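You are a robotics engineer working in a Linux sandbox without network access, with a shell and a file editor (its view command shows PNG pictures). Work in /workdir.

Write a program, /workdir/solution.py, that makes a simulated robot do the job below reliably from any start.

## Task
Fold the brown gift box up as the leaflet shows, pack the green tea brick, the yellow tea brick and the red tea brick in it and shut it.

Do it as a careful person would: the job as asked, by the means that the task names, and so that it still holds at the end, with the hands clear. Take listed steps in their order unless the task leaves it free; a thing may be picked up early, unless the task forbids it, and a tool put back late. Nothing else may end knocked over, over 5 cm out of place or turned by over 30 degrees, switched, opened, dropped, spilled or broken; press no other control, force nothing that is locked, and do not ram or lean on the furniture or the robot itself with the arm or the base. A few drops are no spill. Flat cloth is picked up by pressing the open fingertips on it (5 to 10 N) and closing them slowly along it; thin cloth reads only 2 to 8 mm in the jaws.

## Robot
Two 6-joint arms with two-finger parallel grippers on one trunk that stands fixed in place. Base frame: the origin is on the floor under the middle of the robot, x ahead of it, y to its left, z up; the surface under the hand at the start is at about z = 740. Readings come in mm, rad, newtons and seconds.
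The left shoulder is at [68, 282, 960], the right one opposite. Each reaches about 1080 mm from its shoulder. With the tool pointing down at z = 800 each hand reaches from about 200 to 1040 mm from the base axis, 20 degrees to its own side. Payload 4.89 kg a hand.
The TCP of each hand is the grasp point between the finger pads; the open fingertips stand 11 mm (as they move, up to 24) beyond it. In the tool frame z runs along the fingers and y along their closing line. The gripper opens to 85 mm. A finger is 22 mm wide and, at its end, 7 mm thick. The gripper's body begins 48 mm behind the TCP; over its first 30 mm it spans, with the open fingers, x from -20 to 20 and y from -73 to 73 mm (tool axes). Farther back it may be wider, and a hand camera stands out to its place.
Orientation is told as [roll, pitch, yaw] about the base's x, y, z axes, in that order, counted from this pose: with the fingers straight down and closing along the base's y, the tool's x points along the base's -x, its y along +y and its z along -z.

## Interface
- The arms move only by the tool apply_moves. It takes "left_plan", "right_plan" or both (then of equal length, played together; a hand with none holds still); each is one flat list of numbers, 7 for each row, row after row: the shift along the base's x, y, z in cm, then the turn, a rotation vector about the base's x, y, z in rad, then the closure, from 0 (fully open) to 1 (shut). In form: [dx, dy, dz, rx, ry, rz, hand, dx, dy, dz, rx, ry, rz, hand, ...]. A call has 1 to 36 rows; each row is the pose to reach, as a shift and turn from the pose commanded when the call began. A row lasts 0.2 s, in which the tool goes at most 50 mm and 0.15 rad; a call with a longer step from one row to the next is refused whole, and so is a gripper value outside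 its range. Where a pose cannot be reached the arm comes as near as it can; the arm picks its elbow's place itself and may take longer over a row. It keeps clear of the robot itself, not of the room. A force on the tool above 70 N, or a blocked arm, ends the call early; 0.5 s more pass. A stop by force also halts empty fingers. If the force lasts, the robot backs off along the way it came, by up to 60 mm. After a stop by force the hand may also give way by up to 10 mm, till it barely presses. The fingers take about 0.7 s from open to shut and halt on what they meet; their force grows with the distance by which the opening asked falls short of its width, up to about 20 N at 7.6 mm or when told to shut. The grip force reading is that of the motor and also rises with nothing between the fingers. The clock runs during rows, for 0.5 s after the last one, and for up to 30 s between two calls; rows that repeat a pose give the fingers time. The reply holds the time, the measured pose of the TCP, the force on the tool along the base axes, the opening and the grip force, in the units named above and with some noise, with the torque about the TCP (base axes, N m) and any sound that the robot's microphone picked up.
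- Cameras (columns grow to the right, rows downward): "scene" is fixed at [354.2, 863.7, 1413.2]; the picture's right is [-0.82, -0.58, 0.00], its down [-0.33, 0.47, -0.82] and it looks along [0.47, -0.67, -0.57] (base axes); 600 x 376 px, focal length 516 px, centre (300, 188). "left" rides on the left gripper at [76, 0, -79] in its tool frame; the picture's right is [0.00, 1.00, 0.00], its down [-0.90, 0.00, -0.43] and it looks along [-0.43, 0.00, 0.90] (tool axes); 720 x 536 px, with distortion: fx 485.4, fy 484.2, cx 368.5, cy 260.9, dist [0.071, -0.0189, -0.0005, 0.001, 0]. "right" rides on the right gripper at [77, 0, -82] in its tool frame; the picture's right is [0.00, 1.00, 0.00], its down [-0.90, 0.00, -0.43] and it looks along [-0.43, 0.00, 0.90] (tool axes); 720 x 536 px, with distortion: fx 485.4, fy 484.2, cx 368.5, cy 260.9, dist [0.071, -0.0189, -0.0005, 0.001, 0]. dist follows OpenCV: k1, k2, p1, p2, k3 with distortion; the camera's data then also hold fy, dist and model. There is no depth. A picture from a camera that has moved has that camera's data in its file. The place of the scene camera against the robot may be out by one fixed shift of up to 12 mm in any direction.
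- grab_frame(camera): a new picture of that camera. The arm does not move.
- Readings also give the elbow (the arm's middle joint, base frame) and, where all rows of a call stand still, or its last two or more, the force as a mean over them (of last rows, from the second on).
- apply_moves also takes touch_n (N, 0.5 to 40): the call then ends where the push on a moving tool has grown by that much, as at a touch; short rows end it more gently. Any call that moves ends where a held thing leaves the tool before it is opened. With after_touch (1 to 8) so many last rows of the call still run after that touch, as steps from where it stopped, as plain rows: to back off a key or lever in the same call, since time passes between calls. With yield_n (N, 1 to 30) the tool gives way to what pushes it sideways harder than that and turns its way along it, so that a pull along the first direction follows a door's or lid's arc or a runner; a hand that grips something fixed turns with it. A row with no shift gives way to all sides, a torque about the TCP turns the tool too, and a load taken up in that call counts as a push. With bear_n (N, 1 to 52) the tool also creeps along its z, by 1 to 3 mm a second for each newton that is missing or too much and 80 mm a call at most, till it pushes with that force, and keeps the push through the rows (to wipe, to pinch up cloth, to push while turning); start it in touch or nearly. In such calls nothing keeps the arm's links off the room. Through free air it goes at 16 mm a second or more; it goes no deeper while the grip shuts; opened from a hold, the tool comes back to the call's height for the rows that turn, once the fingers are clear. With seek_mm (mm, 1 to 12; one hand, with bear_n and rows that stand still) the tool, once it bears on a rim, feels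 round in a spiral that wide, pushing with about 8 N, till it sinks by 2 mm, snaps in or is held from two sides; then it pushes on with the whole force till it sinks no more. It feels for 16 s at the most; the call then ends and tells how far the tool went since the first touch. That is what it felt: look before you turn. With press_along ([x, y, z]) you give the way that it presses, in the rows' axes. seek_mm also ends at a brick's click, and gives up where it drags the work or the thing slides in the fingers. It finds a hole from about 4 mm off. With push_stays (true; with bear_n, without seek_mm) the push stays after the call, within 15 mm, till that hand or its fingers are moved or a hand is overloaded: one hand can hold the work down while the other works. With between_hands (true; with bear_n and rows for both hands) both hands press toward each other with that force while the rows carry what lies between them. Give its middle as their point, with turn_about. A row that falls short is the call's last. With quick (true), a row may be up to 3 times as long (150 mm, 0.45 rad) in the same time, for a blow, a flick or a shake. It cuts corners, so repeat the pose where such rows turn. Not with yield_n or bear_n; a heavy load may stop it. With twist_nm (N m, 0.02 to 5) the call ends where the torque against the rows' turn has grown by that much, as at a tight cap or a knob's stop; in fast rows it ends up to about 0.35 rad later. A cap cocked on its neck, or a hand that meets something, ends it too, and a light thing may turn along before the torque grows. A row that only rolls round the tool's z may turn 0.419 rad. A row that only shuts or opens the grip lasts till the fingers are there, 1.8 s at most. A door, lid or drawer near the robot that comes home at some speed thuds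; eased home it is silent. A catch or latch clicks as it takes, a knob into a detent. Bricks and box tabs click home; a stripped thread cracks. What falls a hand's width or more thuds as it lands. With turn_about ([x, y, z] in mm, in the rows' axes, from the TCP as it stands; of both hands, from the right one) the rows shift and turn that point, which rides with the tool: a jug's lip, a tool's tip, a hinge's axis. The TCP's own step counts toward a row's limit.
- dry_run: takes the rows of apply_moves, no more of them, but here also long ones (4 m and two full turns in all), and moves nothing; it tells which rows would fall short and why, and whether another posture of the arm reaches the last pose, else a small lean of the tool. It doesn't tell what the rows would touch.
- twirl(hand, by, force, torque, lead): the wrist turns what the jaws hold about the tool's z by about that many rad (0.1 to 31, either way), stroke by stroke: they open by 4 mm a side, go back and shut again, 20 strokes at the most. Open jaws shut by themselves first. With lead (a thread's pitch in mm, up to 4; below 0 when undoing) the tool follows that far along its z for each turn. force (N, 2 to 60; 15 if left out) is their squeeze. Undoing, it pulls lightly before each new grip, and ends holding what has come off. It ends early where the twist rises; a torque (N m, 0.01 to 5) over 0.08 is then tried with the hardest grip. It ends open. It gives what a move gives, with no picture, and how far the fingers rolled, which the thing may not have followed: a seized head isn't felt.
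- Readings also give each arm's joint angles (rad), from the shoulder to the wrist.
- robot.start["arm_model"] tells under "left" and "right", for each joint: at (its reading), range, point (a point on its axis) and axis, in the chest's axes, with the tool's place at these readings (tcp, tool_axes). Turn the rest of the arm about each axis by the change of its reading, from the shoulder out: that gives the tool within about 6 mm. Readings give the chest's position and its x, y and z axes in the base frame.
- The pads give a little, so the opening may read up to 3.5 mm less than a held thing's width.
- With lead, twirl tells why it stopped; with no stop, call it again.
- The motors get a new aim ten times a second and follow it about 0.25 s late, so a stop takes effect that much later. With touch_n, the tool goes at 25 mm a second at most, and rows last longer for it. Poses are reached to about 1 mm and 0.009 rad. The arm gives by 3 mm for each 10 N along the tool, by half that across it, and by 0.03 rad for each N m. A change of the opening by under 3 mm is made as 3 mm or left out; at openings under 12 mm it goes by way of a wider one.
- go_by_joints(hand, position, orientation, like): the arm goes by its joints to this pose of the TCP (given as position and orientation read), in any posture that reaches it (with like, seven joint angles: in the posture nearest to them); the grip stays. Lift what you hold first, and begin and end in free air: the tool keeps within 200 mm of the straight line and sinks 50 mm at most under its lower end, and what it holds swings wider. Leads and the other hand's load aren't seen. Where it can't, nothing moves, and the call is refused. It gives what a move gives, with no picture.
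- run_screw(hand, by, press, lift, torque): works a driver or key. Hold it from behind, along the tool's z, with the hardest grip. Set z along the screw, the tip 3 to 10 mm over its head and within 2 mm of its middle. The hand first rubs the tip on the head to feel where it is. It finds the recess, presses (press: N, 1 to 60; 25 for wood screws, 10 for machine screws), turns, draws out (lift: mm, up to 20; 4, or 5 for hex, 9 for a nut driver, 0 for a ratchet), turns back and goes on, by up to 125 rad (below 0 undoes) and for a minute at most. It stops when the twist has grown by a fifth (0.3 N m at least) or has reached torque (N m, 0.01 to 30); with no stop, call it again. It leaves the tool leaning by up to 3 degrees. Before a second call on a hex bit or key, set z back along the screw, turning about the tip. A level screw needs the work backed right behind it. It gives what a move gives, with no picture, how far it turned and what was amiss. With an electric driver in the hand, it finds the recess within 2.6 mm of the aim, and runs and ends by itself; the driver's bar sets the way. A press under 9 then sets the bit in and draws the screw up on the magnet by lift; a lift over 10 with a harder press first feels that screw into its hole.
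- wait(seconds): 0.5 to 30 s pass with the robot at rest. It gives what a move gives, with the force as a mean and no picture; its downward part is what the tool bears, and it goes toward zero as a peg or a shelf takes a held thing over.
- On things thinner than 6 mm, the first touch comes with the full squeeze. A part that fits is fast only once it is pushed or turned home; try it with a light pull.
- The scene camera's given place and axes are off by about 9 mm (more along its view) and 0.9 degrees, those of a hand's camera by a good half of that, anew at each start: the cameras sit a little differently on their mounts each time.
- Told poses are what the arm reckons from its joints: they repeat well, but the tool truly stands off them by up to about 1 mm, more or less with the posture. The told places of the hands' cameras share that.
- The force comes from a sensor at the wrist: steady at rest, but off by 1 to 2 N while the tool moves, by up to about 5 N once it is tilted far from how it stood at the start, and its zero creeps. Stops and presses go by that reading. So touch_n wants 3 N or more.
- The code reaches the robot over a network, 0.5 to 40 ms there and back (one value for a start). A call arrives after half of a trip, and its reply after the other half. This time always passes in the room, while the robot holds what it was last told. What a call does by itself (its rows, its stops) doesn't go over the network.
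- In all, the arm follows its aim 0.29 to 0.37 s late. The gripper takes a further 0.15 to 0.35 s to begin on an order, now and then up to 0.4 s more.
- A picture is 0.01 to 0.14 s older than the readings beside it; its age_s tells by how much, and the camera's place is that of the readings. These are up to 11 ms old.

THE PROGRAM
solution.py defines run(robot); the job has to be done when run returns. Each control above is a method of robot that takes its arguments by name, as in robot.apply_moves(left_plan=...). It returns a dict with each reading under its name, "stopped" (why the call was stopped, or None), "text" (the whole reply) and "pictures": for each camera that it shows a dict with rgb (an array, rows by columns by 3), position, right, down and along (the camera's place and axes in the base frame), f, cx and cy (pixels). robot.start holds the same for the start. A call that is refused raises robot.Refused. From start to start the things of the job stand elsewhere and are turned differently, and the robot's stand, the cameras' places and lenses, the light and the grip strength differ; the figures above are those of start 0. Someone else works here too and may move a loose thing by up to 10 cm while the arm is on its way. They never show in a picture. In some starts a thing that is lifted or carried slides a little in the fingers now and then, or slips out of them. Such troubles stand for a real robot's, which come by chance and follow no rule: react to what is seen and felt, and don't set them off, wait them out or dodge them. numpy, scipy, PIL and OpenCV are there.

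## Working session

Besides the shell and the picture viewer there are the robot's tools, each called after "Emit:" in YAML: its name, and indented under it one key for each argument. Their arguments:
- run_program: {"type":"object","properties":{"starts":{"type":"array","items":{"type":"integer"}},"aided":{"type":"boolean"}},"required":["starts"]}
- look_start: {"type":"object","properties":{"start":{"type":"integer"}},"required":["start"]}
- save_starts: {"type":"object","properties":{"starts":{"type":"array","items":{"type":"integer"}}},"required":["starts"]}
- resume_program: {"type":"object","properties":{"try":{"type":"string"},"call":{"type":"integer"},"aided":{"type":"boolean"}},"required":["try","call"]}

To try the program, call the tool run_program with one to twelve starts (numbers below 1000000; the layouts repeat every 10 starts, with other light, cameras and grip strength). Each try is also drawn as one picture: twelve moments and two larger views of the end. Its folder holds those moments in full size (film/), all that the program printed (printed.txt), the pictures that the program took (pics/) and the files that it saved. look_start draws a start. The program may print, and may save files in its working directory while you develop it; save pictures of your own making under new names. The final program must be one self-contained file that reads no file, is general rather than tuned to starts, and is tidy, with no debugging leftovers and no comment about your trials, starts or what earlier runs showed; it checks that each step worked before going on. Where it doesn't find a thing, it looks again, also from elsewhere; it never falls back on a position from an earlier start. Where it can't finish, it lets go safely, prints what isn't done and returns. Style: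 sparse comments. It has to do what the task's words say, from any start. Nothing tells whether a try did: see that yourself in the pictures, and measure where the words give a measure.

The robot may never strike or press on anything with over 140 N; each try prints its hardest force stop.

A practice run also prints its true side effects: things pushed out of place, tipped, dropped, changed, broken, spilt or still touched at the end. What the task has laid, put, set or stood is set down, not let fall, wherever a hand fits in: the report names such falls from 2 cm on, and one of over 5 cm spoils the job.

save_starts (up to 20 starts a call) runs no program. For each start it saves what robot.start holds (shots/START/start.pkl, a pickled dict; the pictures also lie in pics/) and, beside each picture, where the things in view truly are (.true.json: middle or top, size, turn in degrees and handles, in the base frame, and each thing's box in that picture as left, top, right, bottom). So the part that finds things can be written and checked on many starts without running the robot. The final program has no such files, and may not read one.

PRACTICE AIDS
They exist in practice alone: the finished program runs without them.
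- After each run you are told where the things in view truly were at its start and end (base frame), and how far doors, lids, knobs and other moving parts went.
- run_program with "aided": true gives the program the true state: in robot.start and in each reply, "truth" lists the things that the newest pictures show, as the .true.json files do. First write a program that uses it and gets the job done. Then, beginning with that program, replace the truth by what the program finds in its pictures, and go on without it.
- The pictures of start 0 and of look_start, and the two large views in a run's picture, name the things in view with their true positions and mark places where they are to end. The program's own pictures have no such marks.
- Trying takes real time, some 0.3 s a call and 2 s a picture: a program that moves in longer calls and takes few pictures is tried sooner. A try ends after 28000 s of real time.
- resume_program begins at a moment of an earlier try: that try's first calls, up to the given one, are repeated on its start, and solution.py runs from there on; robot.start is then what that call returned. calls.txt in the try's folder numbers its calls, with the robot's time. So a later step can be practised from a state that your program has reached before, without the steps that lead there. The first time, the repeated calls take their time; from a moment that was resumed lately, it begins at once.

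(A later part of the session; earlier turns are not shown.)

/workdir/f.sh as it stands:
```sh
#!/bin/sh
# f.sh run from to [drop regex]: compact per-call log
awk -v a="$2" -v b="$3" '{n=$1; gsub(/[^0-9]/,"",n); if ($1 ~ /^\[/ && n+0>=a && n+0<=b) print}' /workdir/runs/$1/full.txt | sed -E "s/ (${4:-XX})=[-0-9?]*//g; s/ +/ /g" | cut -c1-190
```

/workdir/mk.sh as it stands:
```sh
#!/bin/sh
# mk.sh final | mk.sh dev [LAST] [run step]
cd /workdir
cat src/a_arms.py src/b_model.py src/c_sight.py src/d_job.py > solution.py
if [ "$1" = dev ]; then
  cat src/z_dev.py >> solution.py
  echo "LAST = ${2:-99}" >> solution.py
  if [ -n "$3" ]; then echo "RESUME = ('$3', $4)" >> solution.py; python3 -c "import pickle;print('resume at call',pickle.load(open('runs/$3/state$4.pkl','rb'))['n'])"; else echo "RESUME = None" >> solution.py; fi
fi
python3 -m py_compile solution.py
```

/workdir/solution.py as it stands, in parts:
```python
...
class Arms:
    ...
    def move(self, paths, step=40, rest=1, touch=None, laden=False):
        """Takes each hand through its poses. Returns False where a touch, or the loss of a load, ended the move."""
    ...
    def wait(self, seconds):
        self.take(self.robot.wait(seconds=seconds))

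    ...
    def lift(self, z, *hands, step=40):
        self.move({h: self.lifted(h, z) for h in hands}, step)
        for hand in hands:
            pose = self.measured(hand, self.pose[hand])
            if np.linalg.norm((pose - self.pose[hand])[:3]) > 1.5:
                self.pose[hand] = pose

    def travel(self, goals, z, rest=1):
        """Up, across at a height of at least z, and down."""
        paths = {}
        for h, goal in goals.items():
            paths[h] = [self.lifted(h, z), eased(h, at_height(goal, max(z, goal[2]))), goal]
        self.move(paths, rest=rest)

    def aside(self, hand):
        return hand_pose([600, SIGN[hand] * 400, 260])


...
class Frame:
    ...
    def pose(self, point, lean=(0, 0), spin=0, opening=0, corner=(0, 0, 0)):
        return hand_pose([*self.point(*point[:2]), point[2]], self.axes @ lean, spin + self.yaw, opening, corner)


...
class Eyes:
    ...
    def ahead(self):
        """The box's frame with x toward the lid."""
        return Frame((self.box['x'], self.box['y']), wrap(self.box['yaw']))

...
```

```bash
cd /workdir; for r in 047_start36 047_start21 047_start26 046_start31 047_start24 047_start22; do echo "# $r"; a=$(grep "== 5" runs/$r/log.txt | awk '{print $6}'); grep -B1 "== 5" runs/$r/log.txt | head -1 | cut -c1-170;  sh f.sh $r $((a+4)) $((a+12)) 'LBE|RBE|LS|RS' | sed -E 's/l:\[[^]]*\] F\[[^]]*\]//' | cut -c1-150 | grep -v "fit q"; done
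```

```text
# 047_start36
  [162] fit q0.99 [704.5  -0.2   0.5] err[-0.5 -0.2 -0.5] LS=83 RS=81 LBE=93 LFE=79 RBE=91 RFE=82 | LBE=88 LFE=82 LS=82 RBE=90 RFE=82 RS=82
[166]  r:[-82 0 73] F[-2.3 -1.7 1.6] box[0 0] 0 FW=80 IW=6 LFE=88 RFE=88 WT=7
[167]  r:[-76 0 85] F[-1.4 -1.4 3.6] box[1 0] 0 FW=81 IW=4 LFE=88 RFE=88 WT=5
[168]  r:[-37 0 69] F[-2. -1.6 6.2] box[1 0] 0 FW=92 IW=13 LFE=104 RFE=104 WT=38
[169]  r:[-31 0 51] F[-2.4 -1.2 11.1] box[1 0] 0 FW=91 IW=43 LFE=98 RFE=98 WT=48
[170]  r:[-38 0 31] F[ 5.4 1.6 12. ] box[1 0] 0 FW=88 IW=98 LFE=89 RFE=89 WT=50
[171]  r:[-39 -1 27] F[3.5 0.9 5.9] box[1 0] 0 FW=89 IW=105 LFE=89 RFE=89 WT=53
[172]  r:[-141 0 90] F[-0.1 -1.9 2.6] box[1 0] 0 FW=52 IW=61 LFE=85 RFE=85 WT=30
[173]  r:[-78 0 42] F[-0.8 -1.4 2.6] w70.0 box[1 0] 0 FW=52 IW=61 LFE=85 RFE=85 WT=30
[174]  r:[-52 -1 7] F[ 1.9 -1.5 1. ] w28.1 box[1 0] 0 FW=88 IW=105 LFE=89 RFE=89 WT=47
# 047_start21
  [128] fit q0.99 [655.2  -0.1   0.5] err[ 1.2 -0.1  0.5] LS=83 RS=83 LBE=92 LFE=81 RBE=93 RFE=80 | LBE=88 LFE=83 LS=82 RBE=89 RFE=83 RS=82
[132]  r:[-82 0 73] F[ 1.3 0.4 -2. ] box[0 0] -1 FW=81 IW=5 LFE=88 RFE=88 WT=6
[133]  r:[-75 0 85] F[1.3 1.7 0.7] box[0 0] -1 FW=83 IW=4 LFE=88 RFE=88 WT=5
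[134]  r:[-36 0 68] F[1.6 1.5 4.1] box[0 0] -1 FW=92 IW=13 LFE=104 RFE=104 WT=41
[135]  r:[-31 0 50] F[-3.1 -0.9 9.8] box[1 0] -1 FW=91 IW=41 LFE=98 RFE=98 WT=52
[136]  r:[-39 -1 27] F[5.2 0.6 7.3] box[1 0] -1 FW=88 IW=92 LFE=89 RFE=89 WT=61
[137]  r:[-39 0 26] F[ 3.1 -0. 5.6] box[0 0] -1 FW=88 IW=93 LFE=89 RFE=89 WT=62
[138]  r:[-140 -1 89] F[ 4.2 0.8 -1.6] box[0 0] -1 FW=52 IW=54 LFE=85 RFE=85 WT=35
[139]  r:[-77 -1 41] F[ 4.2 1.7 -1.5] w70.1 box[0 0] -1 FW=52 IW=54 LFE=85 RFE=85 WT=35
[140]  r:[-51 -1 6] F[0.1 0.3 1.6] w28.2 box[2 0] 0 FW=88 IW=96 LFE=89 RFE=89 WT=57
# 047_start26
  [144] fit q1.00 [703.7   0.6   0.6] err[-0.3 -1.4 -0.4] LS=82 RS=82 LBE=90 LFE=82 RBE=92 RFE=81 | LBE=88 LFE=82 LS=82 RBE=89 RFE=82 RS=82
[148]  r:[-82 0 74] F[-0.8 -1.4 0. ] box[1 0] 0 FW=79 IW=6 LFE=87 RFE=87 WT=7
[149]  r:[-75 0 86] F[-0.2 -2.4 2.4] box[1 0] 0 FW=82 IW=4 LFE=88 RFE=88 WT=5
[150]  r:[-36 0 68] F[ 0.5 -2.3 3.8] box[1 0] 0 FW=92 IW=13 LFE=104 RFE=104 WT=39
[151]  r:[-31 0 51] F[-4.3 -2.1 12.8] box[1 0] 0 FW=92 IW=40 LFE=101 RFE=101 WT=51
[152]  r:[-38 0 28] F[5.9 0.4 6.5] box[1 0] 0 FW=88 IW=83 LFE=89 RFE=89 WT=72
[153]  r:[-39 -1 26] F[ 4. -0.1 4.9] box[1 0] 0 FW=88 IW=83 LFE=89 RFE=89 WT=75
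[154]  r:[-140 0 90] F[ 1.7 -1.8 -0.5] box[1 0] 0 FW=52 IW=48 LFE=86 RFE=86 WT=43
[155]  r:[-78 0 42] F[ 1. -2.3 0.3] w70.1 box[1 0] 0 FW=53 IW=48 LFE=86 RFE=86 WT=44
[156]  r:[-51 0 7] F[ 1.2 -1. 2.1] w27.3 box[1 0] 0 FW=88 IW=82 LFE=89 RFE=89 WT=74
# 046_start31
  [135] fit q0.99 [657.5  -0.8   0.2] err[1.5 1.2 0.2] LS=84 RS=85 LBE=92 LFE=79 RBE=91 RFE=82 | LBE=87 LFE=82 LS=81 RBE=88 RFE=82 RS=83
[139]  r:[-82 -1 74] F[-2.9 1.6 -2. ] box[-1 -1] -0 FW=81 IW=5 LFE=88 RFE=88 WT=6
[140]  r:[-74 0 85] F[-2.3 0.9 0.9] box[-1 -1] -0 FW=83 IW=4 LFE=88 RFE=88 WT=5
[141]  r:[-37 0 69] F[-1.2 0.5 4.4] box[-1 -1] -0 FW=92 IW=13 LFE=100 RFE=103 WT=40
[142]  r:[-31 0 50] F[-2.4 -1.2 10. ] box[-1 -1] -0 FW=91 IW=38 LFE=98 RFE=99 WT=53
[143]  r:[-39 0 28] F[5.5 1.5 7. ] box[-1 -1] -0 FW=88 IW=69 LFE=89 RFE=89 WT=81
[144]  r:[-40 0 27] F[3.4 1. 4.9] box[-1 -1] -0 FW=88 IW=68 LFE=89 RFE=89 WT=86
[145]  r:[-140 -1 91] F[-0.5 1.9 -0.6] box[-1 -1] -0 FW=52 IW=39 LFE=86 RFE=86 WT=50
[146]  r:[-78 -1 42] F[-1.2 2.3 -1.1] w69.9 box[-1 -1] -0 FW=52 IW=39 LFE=86 RFE=86 WT=50
[147]  r:[-52 0 9] F[-1.8 0.3 4.9] w27.3 box[ 0 -1] -0 FW=90 IW=64 LFE=90 RFE=90 WT=91
# 047_start24
  [128] fit q0.99 [654.7   0.4  -0.9] err[ 0.7 -0.6  0.1] LS=83 RS=83 LBE=95 LFE=78 RBE=90 RFE=84 | LBE=88 LFE=83 LS=82 RBE=90 RFE=82 RS=82
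[132]  r:[-83 0 74] F[-1. -3.2 0.3] box[0 0] -0 FW=79 IW=6 LFE=88 RFE=88 WT=7
[133]  r:[-75 0 85] F[-1. -2. -0.5] box[0 0] -0 FW=82 IW=4 LFE=88 RFE=88 WT=5
[134]  r:[-37 1 70] F[-0.6 -1.8 5.4] box[1 0] -0 FW=92 IW=13 LFE=103 RFE=104 WT=38
[135]  r:[-31 0 50] F[-0.8 -1.7 6.3] box[1 0] -0 FW=91 IW=28 LFE=98 RFE=98 WT=64
[136]  r:[-38 0 30] F[ 6.1 0.5 11.3] box[1 0] -0 FW=89 IW=49 LFE=90 RFE=90 WT=98
[137]  r:[-39 0 29] F[ 4.9 -0. 8.7] box[0 0] -0 FW=88 IW=51 LFE=90 RFE=90 WT=98
[138]  r:[-140 0 90] F[ 1. -2.2 0.3] box[0 0] -0 FW=52 IW=28 LFE=87 RFE=87 WT=58
[139]  r:[-78 0 43] F[ 0.7 -2.9 1.2] w70.0 box[1 0] -0 FW=53 IW=28 LFE=87 RFE=87 WT=61
[140]  r:[-51 0 8] F[ 1.4 -0.7 4. ] w27.9 box[1 0] -0 FW=88 IW=57 LFE=90 RFE=90 WT=97
# 047_start22
  [127] fit q1.00 [606.4  -0.3   0.6] err[ 0.4  0.7 -0.4] LS=82 RS=84 LBE=91 LFE=82 RBE=93 RFE=80 | LBE=88 LFE=84 LS=82 RBE=88 RFE=82 RS=84
[131]  r:[-82 0 73] F[-3.3 0.4 -0.7] box[ 1 -1] 0 FW=79 IW=6 LFE=88 RFE=88 WT=7
[132]  r:[-75 0 84] F[-2.1 0.7 -0.1] box[ 1 -1] 0 FW=82 IW=4 LFE=88 RFE=88 WT=5
[133]  r:[-38 0 69] F[-1.5 0.1 5.3] box[ 1 -1] 0 FW=92 IW=13 LFE=101 RFE=103 WT=39
[134]  r:[-31 0 48] F[0.7 0.9 5.9] box[ 1 -1] 0 FW=90 IW=13 LFE=97 RFE=97 WT=79
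[135]  r:[-38 0 30] F[ 5. 0.3 11.6] box[ 1 -1] 0 FW=89 IW=46 LFE=90 RFE=90 WT=98
[136]  r:[-39 0 29] F[4.1 0.2 9.4] box[ 1 -1] 0 FW=88 IW=50 LFE=90 RFE=90 WT=98
[137]  r:[-140 0 90] F[-1.9 0.9 0.6] box[ 1 -1] 0 FW=52 IW=27 LFE=87 RFE=87 WT=58
[138]  r:[-78 0 42] F[-1.1 0.6 1.8] w70.3 box[ 1 -1] 0 FW=52 IW=27 LFE=87 RFE=87 WT=63
[139]  r:[-51 0 7] F[ 1.1 -0.8 2.6] w28.8 box[ 1 -1] 0 FW=89 IW=56 LFE=90 RFE=90 WT=97
```

```bash
cd /workdir; cat > my/exp_seat.py <<'E'

def experiment(self):
    arms, frame = self.arms, self.ahead()
    def presser(x, z): return frame.pose([x, 0, z], spin=90)
    arms.travel({'left': arms.aside('left')}, 220)
    for x, z, t in ((-57, 42, 1), (-55, 42, 1), (-53, 42, 1), (-51, 42, 1), (-54, 40, 20)):
        arms.travel({'right': presser(x, 56)}, 60)
        arms.move({'right': presser(x, z)}, 3, rest=2)
        arms.wait(t)
        arms.lift(60, 'right', step=5)
    arms.wait(30)
STEPS = STEPS[:6] + (('x', experiment),) + STEPS[6:]
E
sh mk.sh dev 8 047_start36 6; cat my/exp_seat.py >> solution.py
```

```text
resume at call 192
```

Emit:
resume_program:
  try: "047_start36"
  call: 192
  aided: true

```text
start 36: the program ran to its end; ended at 651 s after 34 calls; force stops 0; side effects: none; picture: runs/048_start36/film.png
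truly, at the start (base frame, mm): brown gift box middle [846.0, 55.0, 741.0], turned 59.0 degrees; tea brick middle [735.0, -181.0, 749.0], turned -124.0 degrees; brown gift box inside top [845.0, 56.0, 743.0], turned 59.0 degrees; tea brick middle [932.0, -279.0, 749.0], turned 35.0 degrees; tea brick middle [912.0, 314.0, 749.0], turned 12.0 degrees; brown gift box right lid wing middle [752.0, 229.0, 741.0], turned to 0.0 degrees (shut 90.0, open 0.0); brown gift box lid flap middle [637.0, 183.0, 741.0], turned to -0.0 degrees (shut 90.0, open 0.0); brown gift box lid middle [703.0, 143.0, 741.0], turned to -0.0 degrees (shut 90.0, open 0.0); brown gift box right back ear middle [829.0, 193.0, 741.0], turned to 0.0 degrees (shut 90.0, open 0.0); brown gift box back wall middle [772.0, 101.0, 741.0], turned to -0.0 degrees (shut 90.0, open 0.0); brown gift box right side middle [903.0, 149.0, 741.0], turned to -0.0 degrees (shut 90.0, open 0.0); brown gift box left lid wing middle [649.0, 60.0, 741.0], turned to 0.0 degrees (shut 90.0, open 0.0); brown gift box left side middle [789.0, -38.0, 741.0], turned to 0.0 degrees (shut 90.0, open 0.0); brown gift box left back ear middle [716.0, 7.0, 741.0], turned to 0.0 degrees (shut 90.0, open 0.0); brown gift box left front ear middle [865.0, -84.0, 741.0], turned to -0.0 degrees (shut 90.0, open 0.0); brown gift box right front ear middle [979.0, 102.0, 741.0], turned to -0.0 degrees (shut 90.0, open 0.0)
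truly, at the end (base frame, mm): brown gift box middle [838.0, 14.0, 742.0], turned 90.0 degrees; tea brick middle [805.0, -372.0, 749.0], turned -123.0 degrees; brown gift box inside top [836.0, 14.0, 743.0], turned 90.0 degrees; tea brick middle [932.0, -279.0, 749.0], turned 35.0 degrees; tea brick middle [905.0, 369.0, 749.0], turned 11.0 degrees; brown gift box right back ear middle [777.0, 76.0, 765.0], turned to 89.3 degrees (shut 90.0, open 0.0); brown gift box left back ear middle [776.0, -47.0, 765.0], turned to 87.9 degrees (shut 90.0, open 0.0); brown gift box left side middle [837.0, -73.0, 764.0], turned to 88.8 degrees (shut 90.0, open 0.0); brown gift box right side middle [839.0, 101.0, 764.0], turned to 88.8 degrees (shut 90.0, open 0.0); brown gift box wall top middle [899.0, 14.0, 787.0], turned to 79.5 degrees (shut 90.0, open 0.0); brown gift box left front ear middle [899.0, -45.0, 765.0], turned to 89.6 degrees (shut 90.0, open 0.0); brown gift box right front ear middle [899.0, 72.0, 765.0], turned to 89.6 degrees (shut 90.0, open 0.0); brown gift box right lid wing middle [668.0, 114.0, 742.0], turned to 0.1 degrees (shut 90.0, open 0.0); brown gift box left lid wing middle [666.0, -83.0, 742.0], turned to 0.1 degrees (shut 90.0, open 0.0); brown gift box back wall middle [751.0, 15.0, 742.0], turned to -0.1 degrees (shut 90.0, open 0.0); brown gift box inner wall middle [895.0, 14.0, 766.0], turned to 99.4 degrees (shut 90.0, open 0.0)
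truly, parts that move: brown gift box right lid wing turns from 90 (shut) to 0 (open) degrees: 0 at the start, 0 to 0.1 on the way, 0.1 at the end; brown gift box lid flap turns from 90 (shut) to 0 (open) degrees: -0 at the start, -0 to -0 on the way, 0 at the end; brown gift box lid turns from 90 (shut) to 0 (open) degrees: -0 at the start, -0 to 0.1 on the way, 0 at the end; brown gift box right back ear turns from 90 (shut) to 0 (open) degrees: 0 at the start, -37.2 to 150.7 on the way, 89.3 at the end; brown gift box back wall turns from 90 (shut) to 0 (open) degrees: -0 at the start, -0.4 to 0.5 on the way, -0.1 at the end; brown gift box right side turns from 90 (shut) to 0 (open) degrees: -0 at the start, -0 to 148.6 on the way, 88.8 at the end; brown gift box left lid wing turns from 90 (shut) to 0 (open) degrees: 0 at the start, 0 to 0.1 on the way, 0.1 at the end; brown gift box left side turns from 90 (shut) to 0 (open) degrees: 0 at the start, 0 to 149.1 on the way, 88.8 at the end
```

```bash
cd /workdir; sh f.sh 048_start36 190 226 'LBE|RBE|LS|RS|LFE|RFE' | cut -c1-150
```

```text
[193] l:[-181 400 260] F[ 0.1 0.3 -0.6] box[0 1] -0 FW=89 IW=98 WT=81
[194] r:[-57 -1 56] F[-0.2 -0.2 0.1] box[0 1] -0 FW=89 IW=98 WT=81
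[195] r:[-56 0 48] F[-0.6 -1.4 12.3] box[0 1] -0 FW=90 IW=98 WT=81
[196] r:[-56 0 48] F[-0.8 -1.9 12.1] box[0 1] -0 FW=90 IW=98 WT=81
[197] r:[-57 0 60] F[ 0.2 0.1 -0.5] box[0 1] -0 FW=89 IW=98 WT=81
[198] r:[-55 -1 56] F[ 0.2 -0.1 0.8] box[0 1] -0 FW=89 IW=98 WT=81
[199] r:[-54 0 47] F[-1.5 -1.4 10.9] box[0 1] -0 FW=90 IW=98 WT=81
[200] r:[-54 0 47] F[-1.6 -1. 11. ] box[0 1] -0 FW=90 IW=98 WT=81
[201] r:[-55 0 60] F[-0.7 -0.4 -0.2] box[0 1] -0 FW=89 IW=98 WT=81
[202] r:[-53 -1 57] F[-0.9 -0.8 0.1] box[0 1] -0 FW=89 IW=98 WT=81
[203] r:[-53 0 46] F[-1.5 -1.2 7.4] box[0 1] -0 FW=90 IW=98 WT=81
[204] r:[-53 0 46] F[-1.3 -0.9 7.3] box[0 1] -0 FW=90 IW=98 WT=81
[205] r:[-53 0 60] F[-0.3 -0.1 -0.5] box[0 1] -0 FW=89 IW=98 WT=81
[206] r:[-51 -1 56] F[-0.5 -0.3 0.6] box[0 1] -0 FW=89 IW=98 WT=81
[207] r:[-51 -1 43] F[ 0.2 -0.4 2. ] box[0 1] -0 FW=89 IW=98 WT=81
[208] box[0 1] -0 FW=89 IW=98 WT=81
[209] r:[-51 0 60] F[-0.4 -0.9 0.2] box[0 1] -0 FW=89 IW=98 WT=81
[210] r:[-54 0 56] F[-0.8 -0.3 0.6] box[0 1] -0 FW=89 IW=98 WT=81
[211] r:[-53 0 41] F[-0.1 -1. 3.5] box[-6 0] -0 FW=89 IW=98 WT=81
[212] box[-6 0] -0 FW=90 IW=98 WT=81
[213] r:[-54 0 60] F[-0.8 0.1 0. ] box[-6 0] -0 FW=89 IW=98 WT=81
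[214] box[-6 0] -0 FW=89 IW=98 WT=81
[215] r:[-181 -401 260] F[-0.4 0.6 0.3] box[-6 0] -0 FW=89? IW=98? WT=81?
[216] l:[-61 0 55] F[-0.2 0.4 -0.6] w30.4 box[-6 0] -0 FW=89 IW=98 WT=81
[217] l:[-61 0 14] F[ 0.1 0.3 -0.5] w30.4 box[-6 0] -0 FW=89 IW=98 WT=81
[218] l:[-61 -1 14] F[ 0. 0.3 -0.6] w9.2 box[0 1] -0 FW=90 IW=99 WT=81
[219] l:[ 98 115 19] F[ 0.7 0.9 -1.7] w9.2 box[58 70] -131 FW=90 IW=99 WT=81
[220] l:[118 14 19] F[ 0.2 1.1 -0.8] w9.2 box[58 13] 180 1 FW=90 IW=99 WT=81
[221] l:[118 14 14] F[-0.1 0.6 -0.4] w9.2 box[58 14] 180 FW=90 IW=99 WT=81
[222] l:[61 0 14] F[-0. 0.7 -0.3] w25.9 box[ 0 -1] 0 FW=90 IW=99 WT=80
[223] l:[61 0 69] F[-0.1 0.5 -0.5] w25.9 box[ 0 -1] 0 FW=90 IW=99 WT=80
[224] l:[-70 114 282] F[-0. 0.1 -0.5] r:[ -68 -114 282] F[-1.4 0.8 -0.2] box[ 0 -1] 0 FW=90? IW=99 WT=80
 [226] fit q1.00 [ 837.9 13.6 -180.4] err[-0.1 -0.4 -0.4] BW=-1
 [226] fit q1.00 [ 837.9 13.6 -180.4] err[-0.1 -0.4 -0.4] BW=-1 | FW=90? IW=99 WT=80
```

```bash
cd /workdir; ls; wc -l src/*.py; cat mk.sh; cat f.sh; cat ed.py
```

```text
__pycache__
e1.py
ed.py
ev.py
f.sh
full.txt
head.py
kin.py
lab.py
lib0.py
lib1.py
lib2.py
log.txt
mk.sh
my
pics
r.sh
runs
shots
solution.py
src
start0
steps.py
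t1.py
t10.py
t11.py
t2.py
t3.py
t4.py
t5.py
t6.py
t7.py
t8.py
t9.py
view.py
vis0.py
  200 src/a_arms.py
   94 src/b_model.py
  291 src/c_sight.py
  843 src/d_job.py
  107 src/z_dev.py
 1535 total
#!/bin/sh
# mk.sh final | mk.sh dev [LAST] [run step]
cd /workdir
cat src/a_arms.py src/b_model.py src/c_sight.py src/d_job.py > solution.py
if [ "$1" = dev ]; then
  cat src/z_dev.py >> solution.py
  echo "LAST = ${2:-99}" >> solution.py
  if [ -n "$3" ]; then echo "RESUME = ('$3', $4)" >> solution.py; python3 -c "import pickle;print('resume at call',pickle.load(open('runs/$3/state$4.pkl','rb'))['n'])"; else echo "RESUME = None" >> solution.py; fi
fi
python3 -m py_compile solution.py
#!/bin/sh
# f.sh run from to [drop regex]: compact per-call log
awk -v a="$2" -v b="$3" '{n=$1; gsub(/[^0-9]/,"",n); if ($1 ~ /^\[/ && n+0>=a && n+0<=b) print}' /workdir/runs/$1/full.txt | sed -E "s/ (${4:-XX})=[-0-9?]*//g; s/ +/ /g" | cut -c1-190
import sys
def sub(f,*pairs):
    p='/workdir/src/'+f; s=open(p).read()
    for a,b in zip(pairs[::2],pairs[1::2]):
        if s.count(a)!=1: print('!!',s.count(a),repr(a[:70])); continue
        s=s.replace(a,b)
    open(p,'w').write(s)
def between(f,start,end,new):
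    p='/workdir/src/'+f; s=open(p).read(); a=s.index(start); b=s.index(end,a+1)
    open(p,'w').write(s[:a]+new+s[b:])
```

```bash
cd /workdir; cat src/a_arms.py src/b_model.py
```

```text
"""Folds the gift box, packs the three tea bricks and shuts the lid."""
import cv2
import numpy as np
from scipy.optimize import least_squares
from scipy.spatial.transform import Rotation

TABLE = 740.0
HANDS = ('left', 'right')
SIGN = {'left': 1, 'right': -1}
OTHER = {'left': 'right', 'right': 'left'}


class Trouble(Exception):
    """A step did not work."""


def turn(vector):
    return Rotation.from_rotvec(vector, degrees=True).as_matrix()


def unit(angle):
    return np.array([np.cos(np.radians(angle)), np.sin(np.radians(angle))])


def flat_turn(angle):
    c, s = unit(angle)
    return np.array([[c, -s], [s, c]])


def wrap(angle, period=360):
    return (angle + period / 2) % period - period / 2


# A hand's pose is [x, y, z of the fingertips above the table, lean x, lean y, spin, opening].
# The lean tells where the wrist goes; at spin 0 the camera is on the robot's side.

def hand_pose(point, lean=(0, 0), spin=0, opening=0, corner=(0, 0, 0)):
    pose = np.r_[point, lean, spin, opening].astype(float)
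    pose[:3] -= tool_axes(pose) @ corner
    return pose


def tool_axes(pose):
    return turn([-pose[4], pose[3], 0]) @ turn([0, 0, pose[5]]) @ np.diag([-1.0, 1, -1])


def tip_length(opening):
    return np.interp(opening, [0, 17, 34, 51, 68, 85], [24, 24.3, 23.3, 21.2, 17.4, 11.2])


def tcp(pose):
    return pose[:3] - tool_axes(pose)[:, 2] * tip_length(pose[6])


def at_height(pose, z):
    return np.r_[pose[:2], z, pose[3:]]


def backed(pose, way):
    return np.r_[pose[:3] - way * tool_axes(pose)[:, 2], pose[3:]]


def opened(pose, opening):
    return np.r_[pose[:6], opening]


def slant_of(pose):
    return np.linalg.norm(pose[3:5])


def shoulder(hand):
    return np.array([60, SIGN[hand] * 420, 960 - TABLE])


def reachable(hand, pose):
    return np.linalg.norm(backed(pose, 265)[:3] - shoulder(hand)) < 910


def first_reachable(hand, poses):
    poses = list(poses)
    return next((pose for pose in poses if reachable(hand, pose)), poses[-1])


def eased(hand, pose):
    """The pose, leaning toward the robot as far as its reach asks for."""
    return first_reachable(hand, (pose - np.r_[0, 0, 0, lean, 0, 0, 0] for lean in range(0, 41, 3)))


class Arms:
    def __init__(self, robot):
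        self.robot = robot
        self.reply = robot.start
        self.clicks = 0
        self.pose = {hand: self.measured(hand) for hand in HANDS}

    def width(self, hand):
        return self.reply[hand + '_grip_width']

    def force(self, hand):
        return np.array(self.reply[hand + '_force'])

    def measured(self, hand, like=None):
        axes = Rotation.from_euler('xyz', self.reply[hand + '_orientation']).as_matrix()
        up = axes[:, 2]
        slant = max(np.hypot(*up[:2]), 1e-9)
        lean = up[:2] / slant * np.degrees(np.arctan2(slant, up[2]))
        rest = turn([-lean[1], lean[0], 0]).T @ axes
        spin = np.degrees(np.arctan2(rest[1, 0], rest[0, 0]))
        opening = min(self.width(hand), 85)
        if like is not None:
            spin, opening = like[5] + wrap(spin - like[5]), like[6]
        tip = self.reply[hand + '_position'] - up * tip_length(opening) - [0, 0, TABLE]
        return np.r_[tip, lean, spin, opening]

    def plan(self, hand, poses):
        start, rows = self.pose[hand], []
        for pose in poses:
            spin = Rotation.from_matrix(tool_axes(pose) @ tool_axes(start).T).as_rotvec()
            rows += [*(tcp(pose) - tcp(start)) / 10, *spin, np.clip(1 - pose[6] / 85, 0, 1)]
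        return [float(x) for x in rows]

    def rows(self, paths, step):
        paths = {h: p if isinstance(p, list) else [p] for h, p in paths.items()}
        rows, now = [], {h: self.pose[h] for h in paths}
        for i in range(max(map(len, paths.values()))):
            then = {h: p[min(i, len(p) - 1)] for h, p in paths.items()}
            count = 1
            for h in paths:
                change = then[h] - now[h]
                way, grip = np.linalg.norm(change[:3]), abs(change[6])
                angle = np.linalg.norm(change[3:5]) + abs(change[5])
                count = max(count, way / step, angle / 7, (way + 0.45 * angle + 0.4 * grip) / 48,
                            grip / min(25, 2 * step))
            count = int(np.ceil(count))
            rows += [{h: now[h] + (then[h] - now[h]) * j / count for h in paths} for j in range(1, count + 1)]
            now = then
        return rows

    def move(self, paths, step=40, rest=1, touch=None, laden=False):
        """Takes each hand through its poses. Returns False where a touch, or the loss of a load, ended the move."""
        rows = self.rows(paths, step)
        rows += rows[-1:] * rest
        options = {'touch_n': touch} if touch else {}
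        for _ in range(30):
            if not rows:
                return True
            part, rows = rows[:36], rows[36:]
            plans = {h + '_plan': self.plan(h, [row[h] for row in part]) for h in paths}
            self.take(self.robot.apply_moves(**plans, **options))
            self.pose.update(part[-1])
            stopped = self.reply['stopped']
            if stopped or 'out of reach' in self.reply['text']:
                wanted = dict(self.pose)
                self.pose.update({h: self.measured(h, self.pose[h]) for h in (HANDS if stopped else paths)})
                lost = bool(stopped) and 'held thing' in stopped
                if lost and not laden:
                    gaps = [sum(np.linalg.norm((row[h] - self.pose[h])[:6]) for h in paths) for row in part]
                    left = part[min(int(np.argmin(gaps)) + 1, len(part) - 1):] + rows
                    paths = {h: [row.get(h, wanted[h]) for row in left] for h in HANDS}
                    rows = self.rows(paths, step)
                elif lost or stopped and touch:
                    return False
                else:
                    raise Trouble(stopped or 'a pose was out of reach')
        raise Trouble('a move kept being stopped')

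    def take(self, reply):
        self.reply = reply
        self.clicks += sum(line.count('click') for line in reply['text'].split('\n') if line.startswith('heard'))

    def stroke(self, hand, way, force):
        """Moves the fingertips sideways while they keep pressing on whatever is under them."""
        rows = self.rows({hand: self.pose[hand] + np.r_[way, np.zeros(5)]}, 3)
        plan = self.plan(hand, [row[hand] for row in rows])
        self.take(self.robot.apply_moves(**{hand + '_plan': plan}, bear_n=force))
        self.pose[hand] = self.measured(hand, self.pose[hand])

    def wait(self, seconds):
        self.take(self.robot.wait(seconds=seconds))

    def lifted(self, hand, z):
        pose = self.pose[hand]
        return pose if pose[2] >= z else eased(hand, at_height(pose, z))

    def lift(self, z, *hands, step=40):
        self.move({h: self.lifted(h, z) for h in hands}, step)
        for hand in hands:
            pose = self.measured(hand, self.pose[hand])
            if np.linalg.norm((pose - self.pose[hand])[:3]) > 1.5:
                self.pose[hand] = pose

    def travel(self, goals, z, rest=1):
        """Up, across at a height of at least z, and down."""
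        paths = {}
        for h, goal in goals.items():
            paths[h] = [self.lifted(h, z), eased(h, at_height(goal, max(z, goal[2]))), goal]
        self.move(paths, rest=rest)

    def aside(self, hand):
        return hand_pose([600, SIGN[hand] * 400, 260])


# The blank in its own frame: x runs from the front wall to the lid, the origin is the middle of the floor.
CARD = 1.4
FLOOR_X, FLOOR_Y, WALL, LID = 64.0, 86.5, 45.0, 119.0
WALL_TOP = WALL + 2 * CARD
BRICK = np.array([56.0, 40.0, 18.0])
LABEL = np.array([46.3, 28.7])
LYING, ASKEW, UPRIGHT = range(3)


def make_panels():
    """name: (parent, point on the crease, axis of the crease, convex outline)"""
    def both(half):
        return half + [(x, -y) for x, y in half[::-1]]

    panels = {
        'floor': (None, (0, 0), (0, 1), both([(-64, 86.5), (64, 86.5)])),
        'front wall': ('floor', (-64, 0), (0, 1), both([(-109, 87.5), (-64, 86)])),
        'wall top': ('front wall', (-109, 0), (0, 1), both([(-115.4, 84), (-109, 84)])),
        'inner wall': ('wall top', (-115.4, 0), (0, 1), both([(-157.5, 81), (-115.4, 84)])),
        'back wall': ('floor', (64, 0), (0, -1), both([(64, 86.5), (109, 86.5)])),
        'lid': ('back wall', (109, 0), (0, -1), both([(109, 82.6), (228, 82.6)])),
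        'flap': ('lid', (228, 0), (0, -1), both([(228, 77), (264.4, 66)]))}
    for name, s in SIGN.items():
        for part, parent, point, axis, outline in (
                ('side', 'floor', (0, 86.5), (s, 0), [(-61, 86.5), (-61, 131.5), (61, 131.5), (61, 86.5)]),
                ('front ear', name + ' side', (-60.7, 0), (0, 1),
                 [(-60.7, 89.5), (-117, 89.5), (-117, 120), (-98, 130), (-60.7, 130)]),
                ('back ear', name + ' side', (60.7, 0), (0, -1),
                 [(60.7, 89.5), (112, 89.5), (112, 120), (93, 130), (60.7, 130)]),
                ('tab', 'inner wall', (-157.5, 0), (0, 1), [(-157.5, 30), (-160.6, 32), (-160.6, 63), (-157.5, 65)]),
                ('wing', 'lid', (0, 82.6), (s, 0),
                 [(114, 82.6), (118, 94), (130, 105), (143, 113), (155, 119), (206, 119), (221, 82.6)])):
            panels[f'{name} {part}'] = (parent, (point[0], s * point[1]), axis, [(x, s * y) for x, y in outline])
    return panels


PANELS = make_panels()
OUTLINES = [np.array(panel[3], float) for panel in PANELS.values()]
FLAT = {'x': 0.0, 'y': 0.0, 'yaw': 0.0, **{name: 0.0 for name in PANELS}}


def rim_points():
    """Points along the panels' rims: panel number, place, outward direction."""
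    found = []
    for number, outline in enumerate(OUTLINES):
        for a, b in zip(outline, np.roll(outline, -1, 0)):
            length = np.linalg.norm(b - a)
            out = np.array([b[1] - a[1], a[0] - b[0]]) / length
            out *= np.sign(out @ (a - outline.mean(0)))
            count = int(length / 6)
            found += [(number, *(a + (b - a) * (i + 0.5) / count), *(b - a) / length, *out) for i in range(count)]
    found = np.array(found)
    return found[:, 0].astype(int), found[:, 1:3], found[:, 3:5], found[:, 5:7]


RIM_PANEL, RIM_PLACE, RIM_ALONG, RIM_OUT = rim_points()


def panel_frames(state):
    """Axes and origins of all panels. The floor's angle tips the tray about its back crease."""
    frames = {None: (turn([0, 0, state['yaw']]), np.array([state['x'], state['y'], CARD]))}
    bends = turn([np.r_[panel[2], 0] * state[name] for name, panel in PANELS.items()])
    for (name, (parent, point, _, _)), bend in zip(PANELS.items(), bends):
        axes, origin = frames[parent]
        point = np.array([FLOOR_X if parent is None else point[0], point[1], 0])
        frames[name] = (axes @ bend, origin + axes @ (point - bend @ point))
    return np.array([frames[n][0] for n in PANELS]), np.array([frames[n][1] for n in PANELS])


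def slabs(state):
    """The corners of each panel, on both of its faces."""
    return [np.vstack([outline @ axes[:, :2].T + origin + face * axes[:, 2] for face in (-CARD, CARD)])
            for outline, axes, origin in zip(OUTLINES, *panel_frames(state))]


def rim(state, index, face):
    axes, origins = panel_frames(state)
    panel = RIM_PANEL[index]
    return np.einsum('nij,nj->ni', axes[panel], np.c_[RIM_PLACE[index], face]) + origins[panel]


def cuboid(xs, ys, zs):
    return np.array([(x, y, z) for x in xs for y in ys for z in zs], float)


def lattice(xs, ys, z):
    return cuboid(*(np.linspace(a, b, int((b - a) / 8) + 2) for a, b in (xs, ys)), [z])


# The undersides of the gripper's body, the camera and the wrist, in the tool's axes from the fingertips.
HAND_BODY = np.vstack([lattice((-15, 15), (-75, 75), -80), lattice((50, 100), (-25, 25), -85),
                       lattice((-40, 40), (-40, 40), -115)])
```

```bash
cd /workdir; cat src/c_sight.py
```

```text
MAT_COLOUR = np.array([98.0, 148.0, 133.0])
CELL = 5.0


def disc(size):
    return cv2.getStructuringElement(cv2.MORPH_ELLIPSE, (size, size))


def fill_hull(canvas, pixels):
    corners = cv2.convexHull(np.round(np.clip(pixels, -2000, 2000) * 8).astype(np.int32))
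    cv2.fillConvexPoly(canvas, corners, 1, cv2.LINE_8, 3)


def sample(image, pixels, how=cv2.INTER_LINEAR):
    pixels = np.asarray(pixels, np.float32)
    flat = pixels.ndim == 2
    if flat and not len(pixels):
        return np.zeros((0, *image.shape[2:]))
    values = cv2.remap(image, pixels[None] if flat else pixels, None, how)
    return values[0] if flat else values


def between_pixels(image, pixels):
    pixels = np.clip(pixels, 0, np.array(image.shape[::-1]) - 1.001)
    (u, v), (a, b) = pixels.astype(int).T, (pixels % 1).T
    return ((image[v, u] * (1 - a) + image[v, u + 1] * a) * (1 - b)
            + (image[v + 1, u] * (1 - a) + image[v + 1, u + 1] * a) * b)


class Camera:
    """What is learnt about a hand's camera: how it sits on its mount, and its colour cast."""

    def __init__(self):
        self.mount = np.zeros(6)
        self.gain = None

    def balanced(self, rgb):
        if self.gain is None:
            r, g, b = np.moveaxis(rgb, -1, 0)
            mat = (g > 1.2 * r) & (g > 0.95 * b) & (g > 50)
            if mat.mean() < 0.1:
                return rgb
            gain = MAT_COLOUR / np.median(rgb[mat], 0)
            self.gain = (gain / gain.mean()).astype(np.float32)
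        return rgb * self.gain


class View:
    def __init__(self, picture, camera, pose):
        self.camera = camera
        self.place = np.array(picture['position']) - [0, 0, TABLE]
        self.axes = np.array([picture[key] for key in ('right', 'down', 'along')])
        self.focal = np.array([picture['f'], picture.get('fy', picture['f'])])
        self.middle = np.array([picture['cx'], picture['cy']])
        lens = np.array([[self.focal[0], 0, self.middle[0]], [0, self.focal[1], self.middle[1]], [0, 0, 1]])
        rgb = cv2.undistort(np.asarray(picture['rgb'], np.float32), lens, np.array(picture.get('dist', [0] * 5), float))
        self.rgb = camera.balanced(cv2.GaussianBlur(rgb, (0, 0), 0.8))
        self.free = self.unhidden(pose, 30 if not camera.mount.any() else 16)
        r, g, b = np.moveaxis(self.rgb, -1, 0)
        card = ((r - b) > 0.025 * (r + g + b) + 1) & (r > 0.75 * g)
        self.mat = ((g > 1.2 * r) & (g > b) & (g > 30)).astype(np.uint8)
        self.card = cv2.morphologyEx(card.astype(np.uint8), cv2.MORPH_CLOSE, disc(5))
        self.card = cv2.morphologyEx(self.card, cv2.MORPH_OPEN, disc(5))
        outside, inside = (cv2.distanceTransform(m, cv2.DIST_L2, 5) for m in (1 - self.card, self.card))
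        self.gap = cv2.GaussianBlur(np.clip(outside - inside + self.card - 0.5, -60, 60), (0, 0), 1)
        black = (r + g + b < 0.3 * np.median(g) + 25) & (self.card == 0)
        self.free &= 1 - cv2.dilate(cv2.morphologyEx(black.astype(np.uint8), cv2.MORPH_OPEN, disc(3)), disc(7))
        self.vote = (2 * self.card.astype(np.float32) - 1) * self.free

    def unhidden(self, pose, margin):
        """The pixels that the hand's own fingers leave free."""
        hidden = np.zeros(self.rgb.shape[:2], np.uint8)
        for s in (1, -1):
            half = pose[6] / 2
            pad = cuboid((-11, 11), (s * half, s * (half + 7)), (0, -37))
            back = cuboid((-11, 11), (s * half, s * (half + 14)), (-10, -45))
            link = cuboid((-12, 12), (s * half * 0.8, s * (half + 33)), (-46, -85))
            for part in (np.r_[pad, back], link):
                fill_hull(hidden, self.pixels(part @ tool_axes(pose).T + pose[:3]))
        border = np.pad(self.rgb.max(2)[1:-1, 1:-1] == 0, 1, constant_values=True).astype(np.uint8)
        return 1 - (cv2.dilate(hidden, disc(2 * margin + 1)) | cv2.dilate(border, disc(17)))

    def frame(self):
        mount = self.camera.mount
        return self.place + mount[:3] @ self.axes, turn(mount[3:]) @ self.axes

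    def pixels(self, points):
        place, axes = self.frame()
        seen = (points - place) @ axes.T
        return seen[..., :2] / np.maximum(seen[..., 2:], 1) * self.focal + self.middle

    def ground(self, pixels, z=0.0):
        place, axes = self.frame()
        rays = np.c_[(pixels - self.middle) / self.focal, np.ones(len(pixels))] @ axes
        return (place + rays * (z - place[2]) / np.minimum(rays[:, 2:], -0.05))[:, :2]

    def from_above(self, image, xs, ys):
        x, y = np.meshgrid(xs, ys)
        return sample(image, self.pixels(np.stack([x, y, 0 * x], -1)))

    def cover(self, parts):
        canvas = np.zeros(self.card.shape, np.uint8)
        for part in parts:
            fill_hull(canvas, self.pixels(part))
        return canvas

    def outline(self, state):
        """The rim points that stand out against the background here, and the face on which they do."""
        every = np.arange(len(RIM_PANEL))
        axes = panel_frames(state)[0][RIM_PANEL]
        middle = rim(state, every, 0 * every)
        at = self.pixels(middle)
        along, out = (self.pixels(middle + np.einsum('nij,nj->ni', axes[..., :2], way)) - at
                      for way in (RIM_ALONG, RIM_OUT))
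        normal = along[:, ::-1] * [1, -1] / np.maximum(np.linalg.norm(along, axis=1, keepdims=True), 1e-6)
        normal *= np.where((normal * out).sum(1) < 0, -1, 1)[:, None]
        face = CARD * np.sign(((self.pixels(middle + axes[..., 2]) - at) * normal).sum(1))
        at, cover = self.pixels(rim(state, every, face)), self.cover(slabs(state))
        good = sample(self.free, at, cv2.INTER_NEAREST) > 0
        for way in (2, 6):
            good &= sample(cover, at + way * normal, cv2.INTER_NEAREST) == 0
        return every[good], face[good]

    def bricks(self, z):
        """colour: (x, y, yaw, stance) of each brick whose label shows; lying bricks have their tops at z."""
        low, high = self.rgb.min(2), self.rgb.max(2)
        white = (low > 0.8 * high) & (low > 0.55 * np.percentile(self.rgb[..., 1], 80))
        white = cv2.morphologyEx(white.astype(np.uint8), cv2.MORPH_OPEN, disc(3))
        found = {}
        for contour in cv2.findContours(white, cv2.RETR_EXTERNAL, cv2.CHAIN_APPROX_NONE)[0]:
            if cv2.contourArea(contour) < 150:
                continue
            hull = cv2.convexHull(self.ground(contour[:, 0], z).astype(np.float32))
            centre, size, yaw = cv2.minAreaRect(hull)
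            yaw, size = (yaw, np.array(size)) if size[0] > size[1] else (yaw + 90, np.array(size[::-1]))
            if np.abs(size / LABEL - 1).max() > 0.3 or cv2.contourArea(hull) < 0.85 * size.prod():
                continue
            brick = self.brick(np.array(centre), wrap(yaw, 180), size, z)
            if brick:
                found[brick[0]] = brick[1]
        return found

    def brick(self, centre, yaw, size, z):
        """Traces a label's four edges and reads the colour around it."""
        depth, sides, colours = np.arange(-4, 4.1, 0.25), [], []
        for k in range(4):
            out, half = unit(yaw + 90 * k), size[k % 2] / 2
            across = np.linspace(-0.35, 0.35, 12) * size[1 - k % 2]
            points = centre + across[:, None, None] * unit(yaw + 90 * k + 90) + (half + depth)[:, None] * out
            colour = sample(self.rgb, self.pixels(np.dstack([points, np.full(points.shape[:2], z)])))
            low = colour.min(2)
            level = (low[:, depth < 0].max(1) + low[:, depth > 0].min(1))[:, None] / 2
            fall = np.maximum(-np.diff(low), 0) * (np.abs(low[:, 1:] - level) < 0.7 * np.ptp(low, axis=1)[:, None] / 2)
            reach = half + (fall * (depth[1:] - 0.125)).sum(1) / np.maximum(fall.sum(1), 1e-6)
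            sides.append(np.polyfit(across, reach, 1))
            colours.append(np.median(colour[:, depth > 0][np.arange(12), low[:, depth > 0].argmin(1)], 0))
        r, g, b = np.median(colours, 0)
        tests = {'green': g > 1.35 * r and g > 1.2 * b, 'red': r > 1.55 * g, 'yellow': min(r, g) > 1.35 * b}
        names = [name for name, passed in tests.items() if passed]
        if not names:
            return None
        slope, reach = np.array(sides).T
        centre = centre + flat_turn(yaw) @ (reach[:2] - reach[2:]) / 2
        yaw -= np.degrees(np.average(slope, weights=[1, 3, 1, 3]))
        eye = self.frame()[0][2]
        top = eye - (eye - z) * LABEL.sum() / reach.sum()
        return names[0], np.r_[centre, yaw, LYING if -6 < top - z < 12 else ASKEW]

    def brick_outline(self, colour, state):
        """The visible part of the outline of the largest patch of a brick's colour."""
        r, g, b = np.moveaxis(self.rgb, -1, 0)
        patch = {'green': g > 1.3 * np.maximum(r, b) + 5, 'yellow': np.minimum(r, g) > 1.9 * b + 12,
                 'red': r > 1.65 * g + 8}[colour].astype(np.uint8) & self.free
        contours = cv2.findContours(cv2.morphologyEx(patch, cv2.MORPH_OPEN, disc(3)), cv2.RETR_EXTERNAL,
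                                    cv2.CHAIN_APPROX_NONE)[0]
        hulls = [cv2.convexHull(contour) for contour in contours]
        patch[:] = 0
        if hulls:
            fill_hull(patch, max(hulls, key=cv2.contourArea))
        known = cv2.erode(self.free, disc(7))
        for part in slabs(state):
            if part[:, 2].max() > 15:
                cv2.polylines(known, [cv2.convexHull(self.pixels(part).astype(np.int32))], True, 0, 9)
        return np.argwhere((patch - cv2.erode(patch, disc(3))) & known)[::3, ::-1]

    def unlabelled_brick(self, colour, z, state):
        """Like bricks, for one that may lie on any of its faces."""
        points = self.brick_outline(colour, state)
        if len(points) < 20:
            return None
        spread = self.ground(points, z)
        if not 30 < np.ptp(spread, axis=0).max() < 130 or spread[:, 0].mean() > 1080:
            return None

        def misfit(values, size):
            corners = cuboid(*np.outer(size / 2 - 0.8, (-1, 1))) @ turn([0, 0, values[2]]).T
            corners = self.pixels(corners + [*values[:2], z - BRICK[2] + size[2] / 2])
            hull = corners[cv2.convexHull(corners.astype(np.float32), returnPoints=False)[:, 0]]
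            out = (np.roll(hull, -1, 0) - hull)[:, ::-1] * [1, -1]
            return (((points[:, None] - hull) * out).sum(2) / np.linalg.norm(out, axis=1)).max(1) + 0.7

        fits = [(least_squares(misfit, [*spread.mean(0), yaw], args=(BRICK[order],), loss='soft_l1', max_nfev=25), lie)
                for order, lie in (([0, 1, 2], LYING), ([0, 2, 1], UPRIGHT), ([1, 2, 0], UPRIGHT))
                for yaw in (0, 60, 120)]
        best, stance = min(fits, key=lambda found: found[0].cost)
        if np.abs(best.fun).mean() > 3:
            return np.r_[self.ground(points, z + 10).mean(0), best.x[2], ASKEW]
        return np.r_[best.x, stance]


def search(views, state, yaws, within):
    """The place and turn at which the box's shape covers the most card."""
    half, steps = 80, int(within / CELL)
    grid = np.arange(-half - steps, half + steps + 1) * CELL
    origin = np.array([state['x'], state['y']])
    votes = [view.from_above(view.vote, origin[0] + grid, origin[1] + grid) for view in views]
    best = -np.inf, state
    for yaw in yaws:
        parts, score = slabs({**state, 'yaw': yaw}), 0
        for view, vote in zip(views, votes):
            shape, eye = np.zeros((2 * half + 1,) * 2, np.uint8), view.frame()[0]
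            for part in parts:
                shadow = eye[:2] + (part[:, :2] - eye[:2]) * eye[2] / (eye[2] - part[:, 2:])
                fill_hull(shape, (shadow - origin) / CELL + half)
            score = score + cv2.matchTemplate(vote, shape.astype(np.float32), cv2.TM_CCORR)
        if score.max() > best[0]:
            dy, dx = (np.array(np.unravel_index(score.argmax(), score.shape)) - steps) * CELL
            best = score.max(), {**state, 'x': origin[0] + dx, 'y': origin[1] + dy, 'yaw': yaw}
    return best[1]


def scan(views, state, names):
    """Turns each of these creases to the angle at which the box's shape covers the most card."""
    def score(angle):
        parts = slabs({**state, name: angle})
        return sum(float((view.cover(parts) * view.vote).sum()) for view in views) - 2 * abs(angle - state[name])

    for name in names:
        state = {**state, name: float(max([state[name], *range(0, 131, 6)], key=score))}
    return state


def fit(views, state, loose=(), cameras=()):
    """Lays the box's outline on the pictures. Returns the state and the share of the outline that fits."""
    names = ['x', 'y', 'yaw', *loose]
    first = np.r_[[state[n] for n in names], np.zeros(6 * len(cameras) + 1)]
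    doubt = np.r_[[50] * 3, [6] * len(loose), [2, 2, 2, 0.25, 0.25, 0.25] * len(cameras), 0.2]
    values = first.copy()

    def unpack(values):
        for i, camera in enumerate(cameras):
            camera.mount = values[len(names) + 6 * i:][:6].copy()
        return {**state, **dict(zip(names, values))}

    def gaps(values):
        axes, origins = panel_frames(unpack(values))
        found = []
        for view, (index, face) in zip(views, outlines):
            panel = RIM_PANEL[index]
            points = np.einsum('nij,nj->ni', axes[panel], np.c_[RIM_PLACE[index], face]) + origins[panel]
            found.append(between_pixels(view.gap, view.pixels(points)) + values[-1])
        return np.concatenate(found)

    def misfit(values):
        gap = gaps(values)
        return np.r_[np.sign(gap) * scale * np.sqrt(np.log1p((gap / scale) ** 2)), (values - first) / doubt]

    for scale in (8, 3, 1.2):
        outlines = [view.outline(unpack(values)) for view in views]
        values = least_squares(misfit, values, max_nfev=15, ftol=1e-4).x
    gap = gaps(values)
    return unpack(values), float((np.abs(gap) < 3).sum() / max(len(gap), 60))


def table_edge(views, state):
    """Where the mat's near edge crosses y = 0, and the turn of its normal."""
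    xs, ys, points = np.arange(450.0, 800), np.arange(-400.0, 400, 8), []
    for view in views:
        free = view.free * (1 - cv2.dilate(view.cover(slabs(state)), disc(21)))
        mat, free = (view.from_above(image.astype(np.float32), xs, ys) for image in (view.mat, free))
        for y, row, known in zip(ys, mat, free):
            i = int(np.argmax(np.convolve(row > 0.5, np.ones(12), 'valid') == 12))
            if i > 20 and known[i - 20:i + 12].min() > 0.9 and row[i - 20:i - 3].max() < 0.5:
                points.append((xs[i] - 0.5, y))
    if len(points) < 15:
        return None
    x, y = np.array(points).T
    line = least_squares(lambda p: np.r_[p[0] + p[1] * y - x, 30 * p[1]], [np.median(x), 0], loss='cauchy').x
    return line[0], -np.degrees(np.arctan(line[1]))
```

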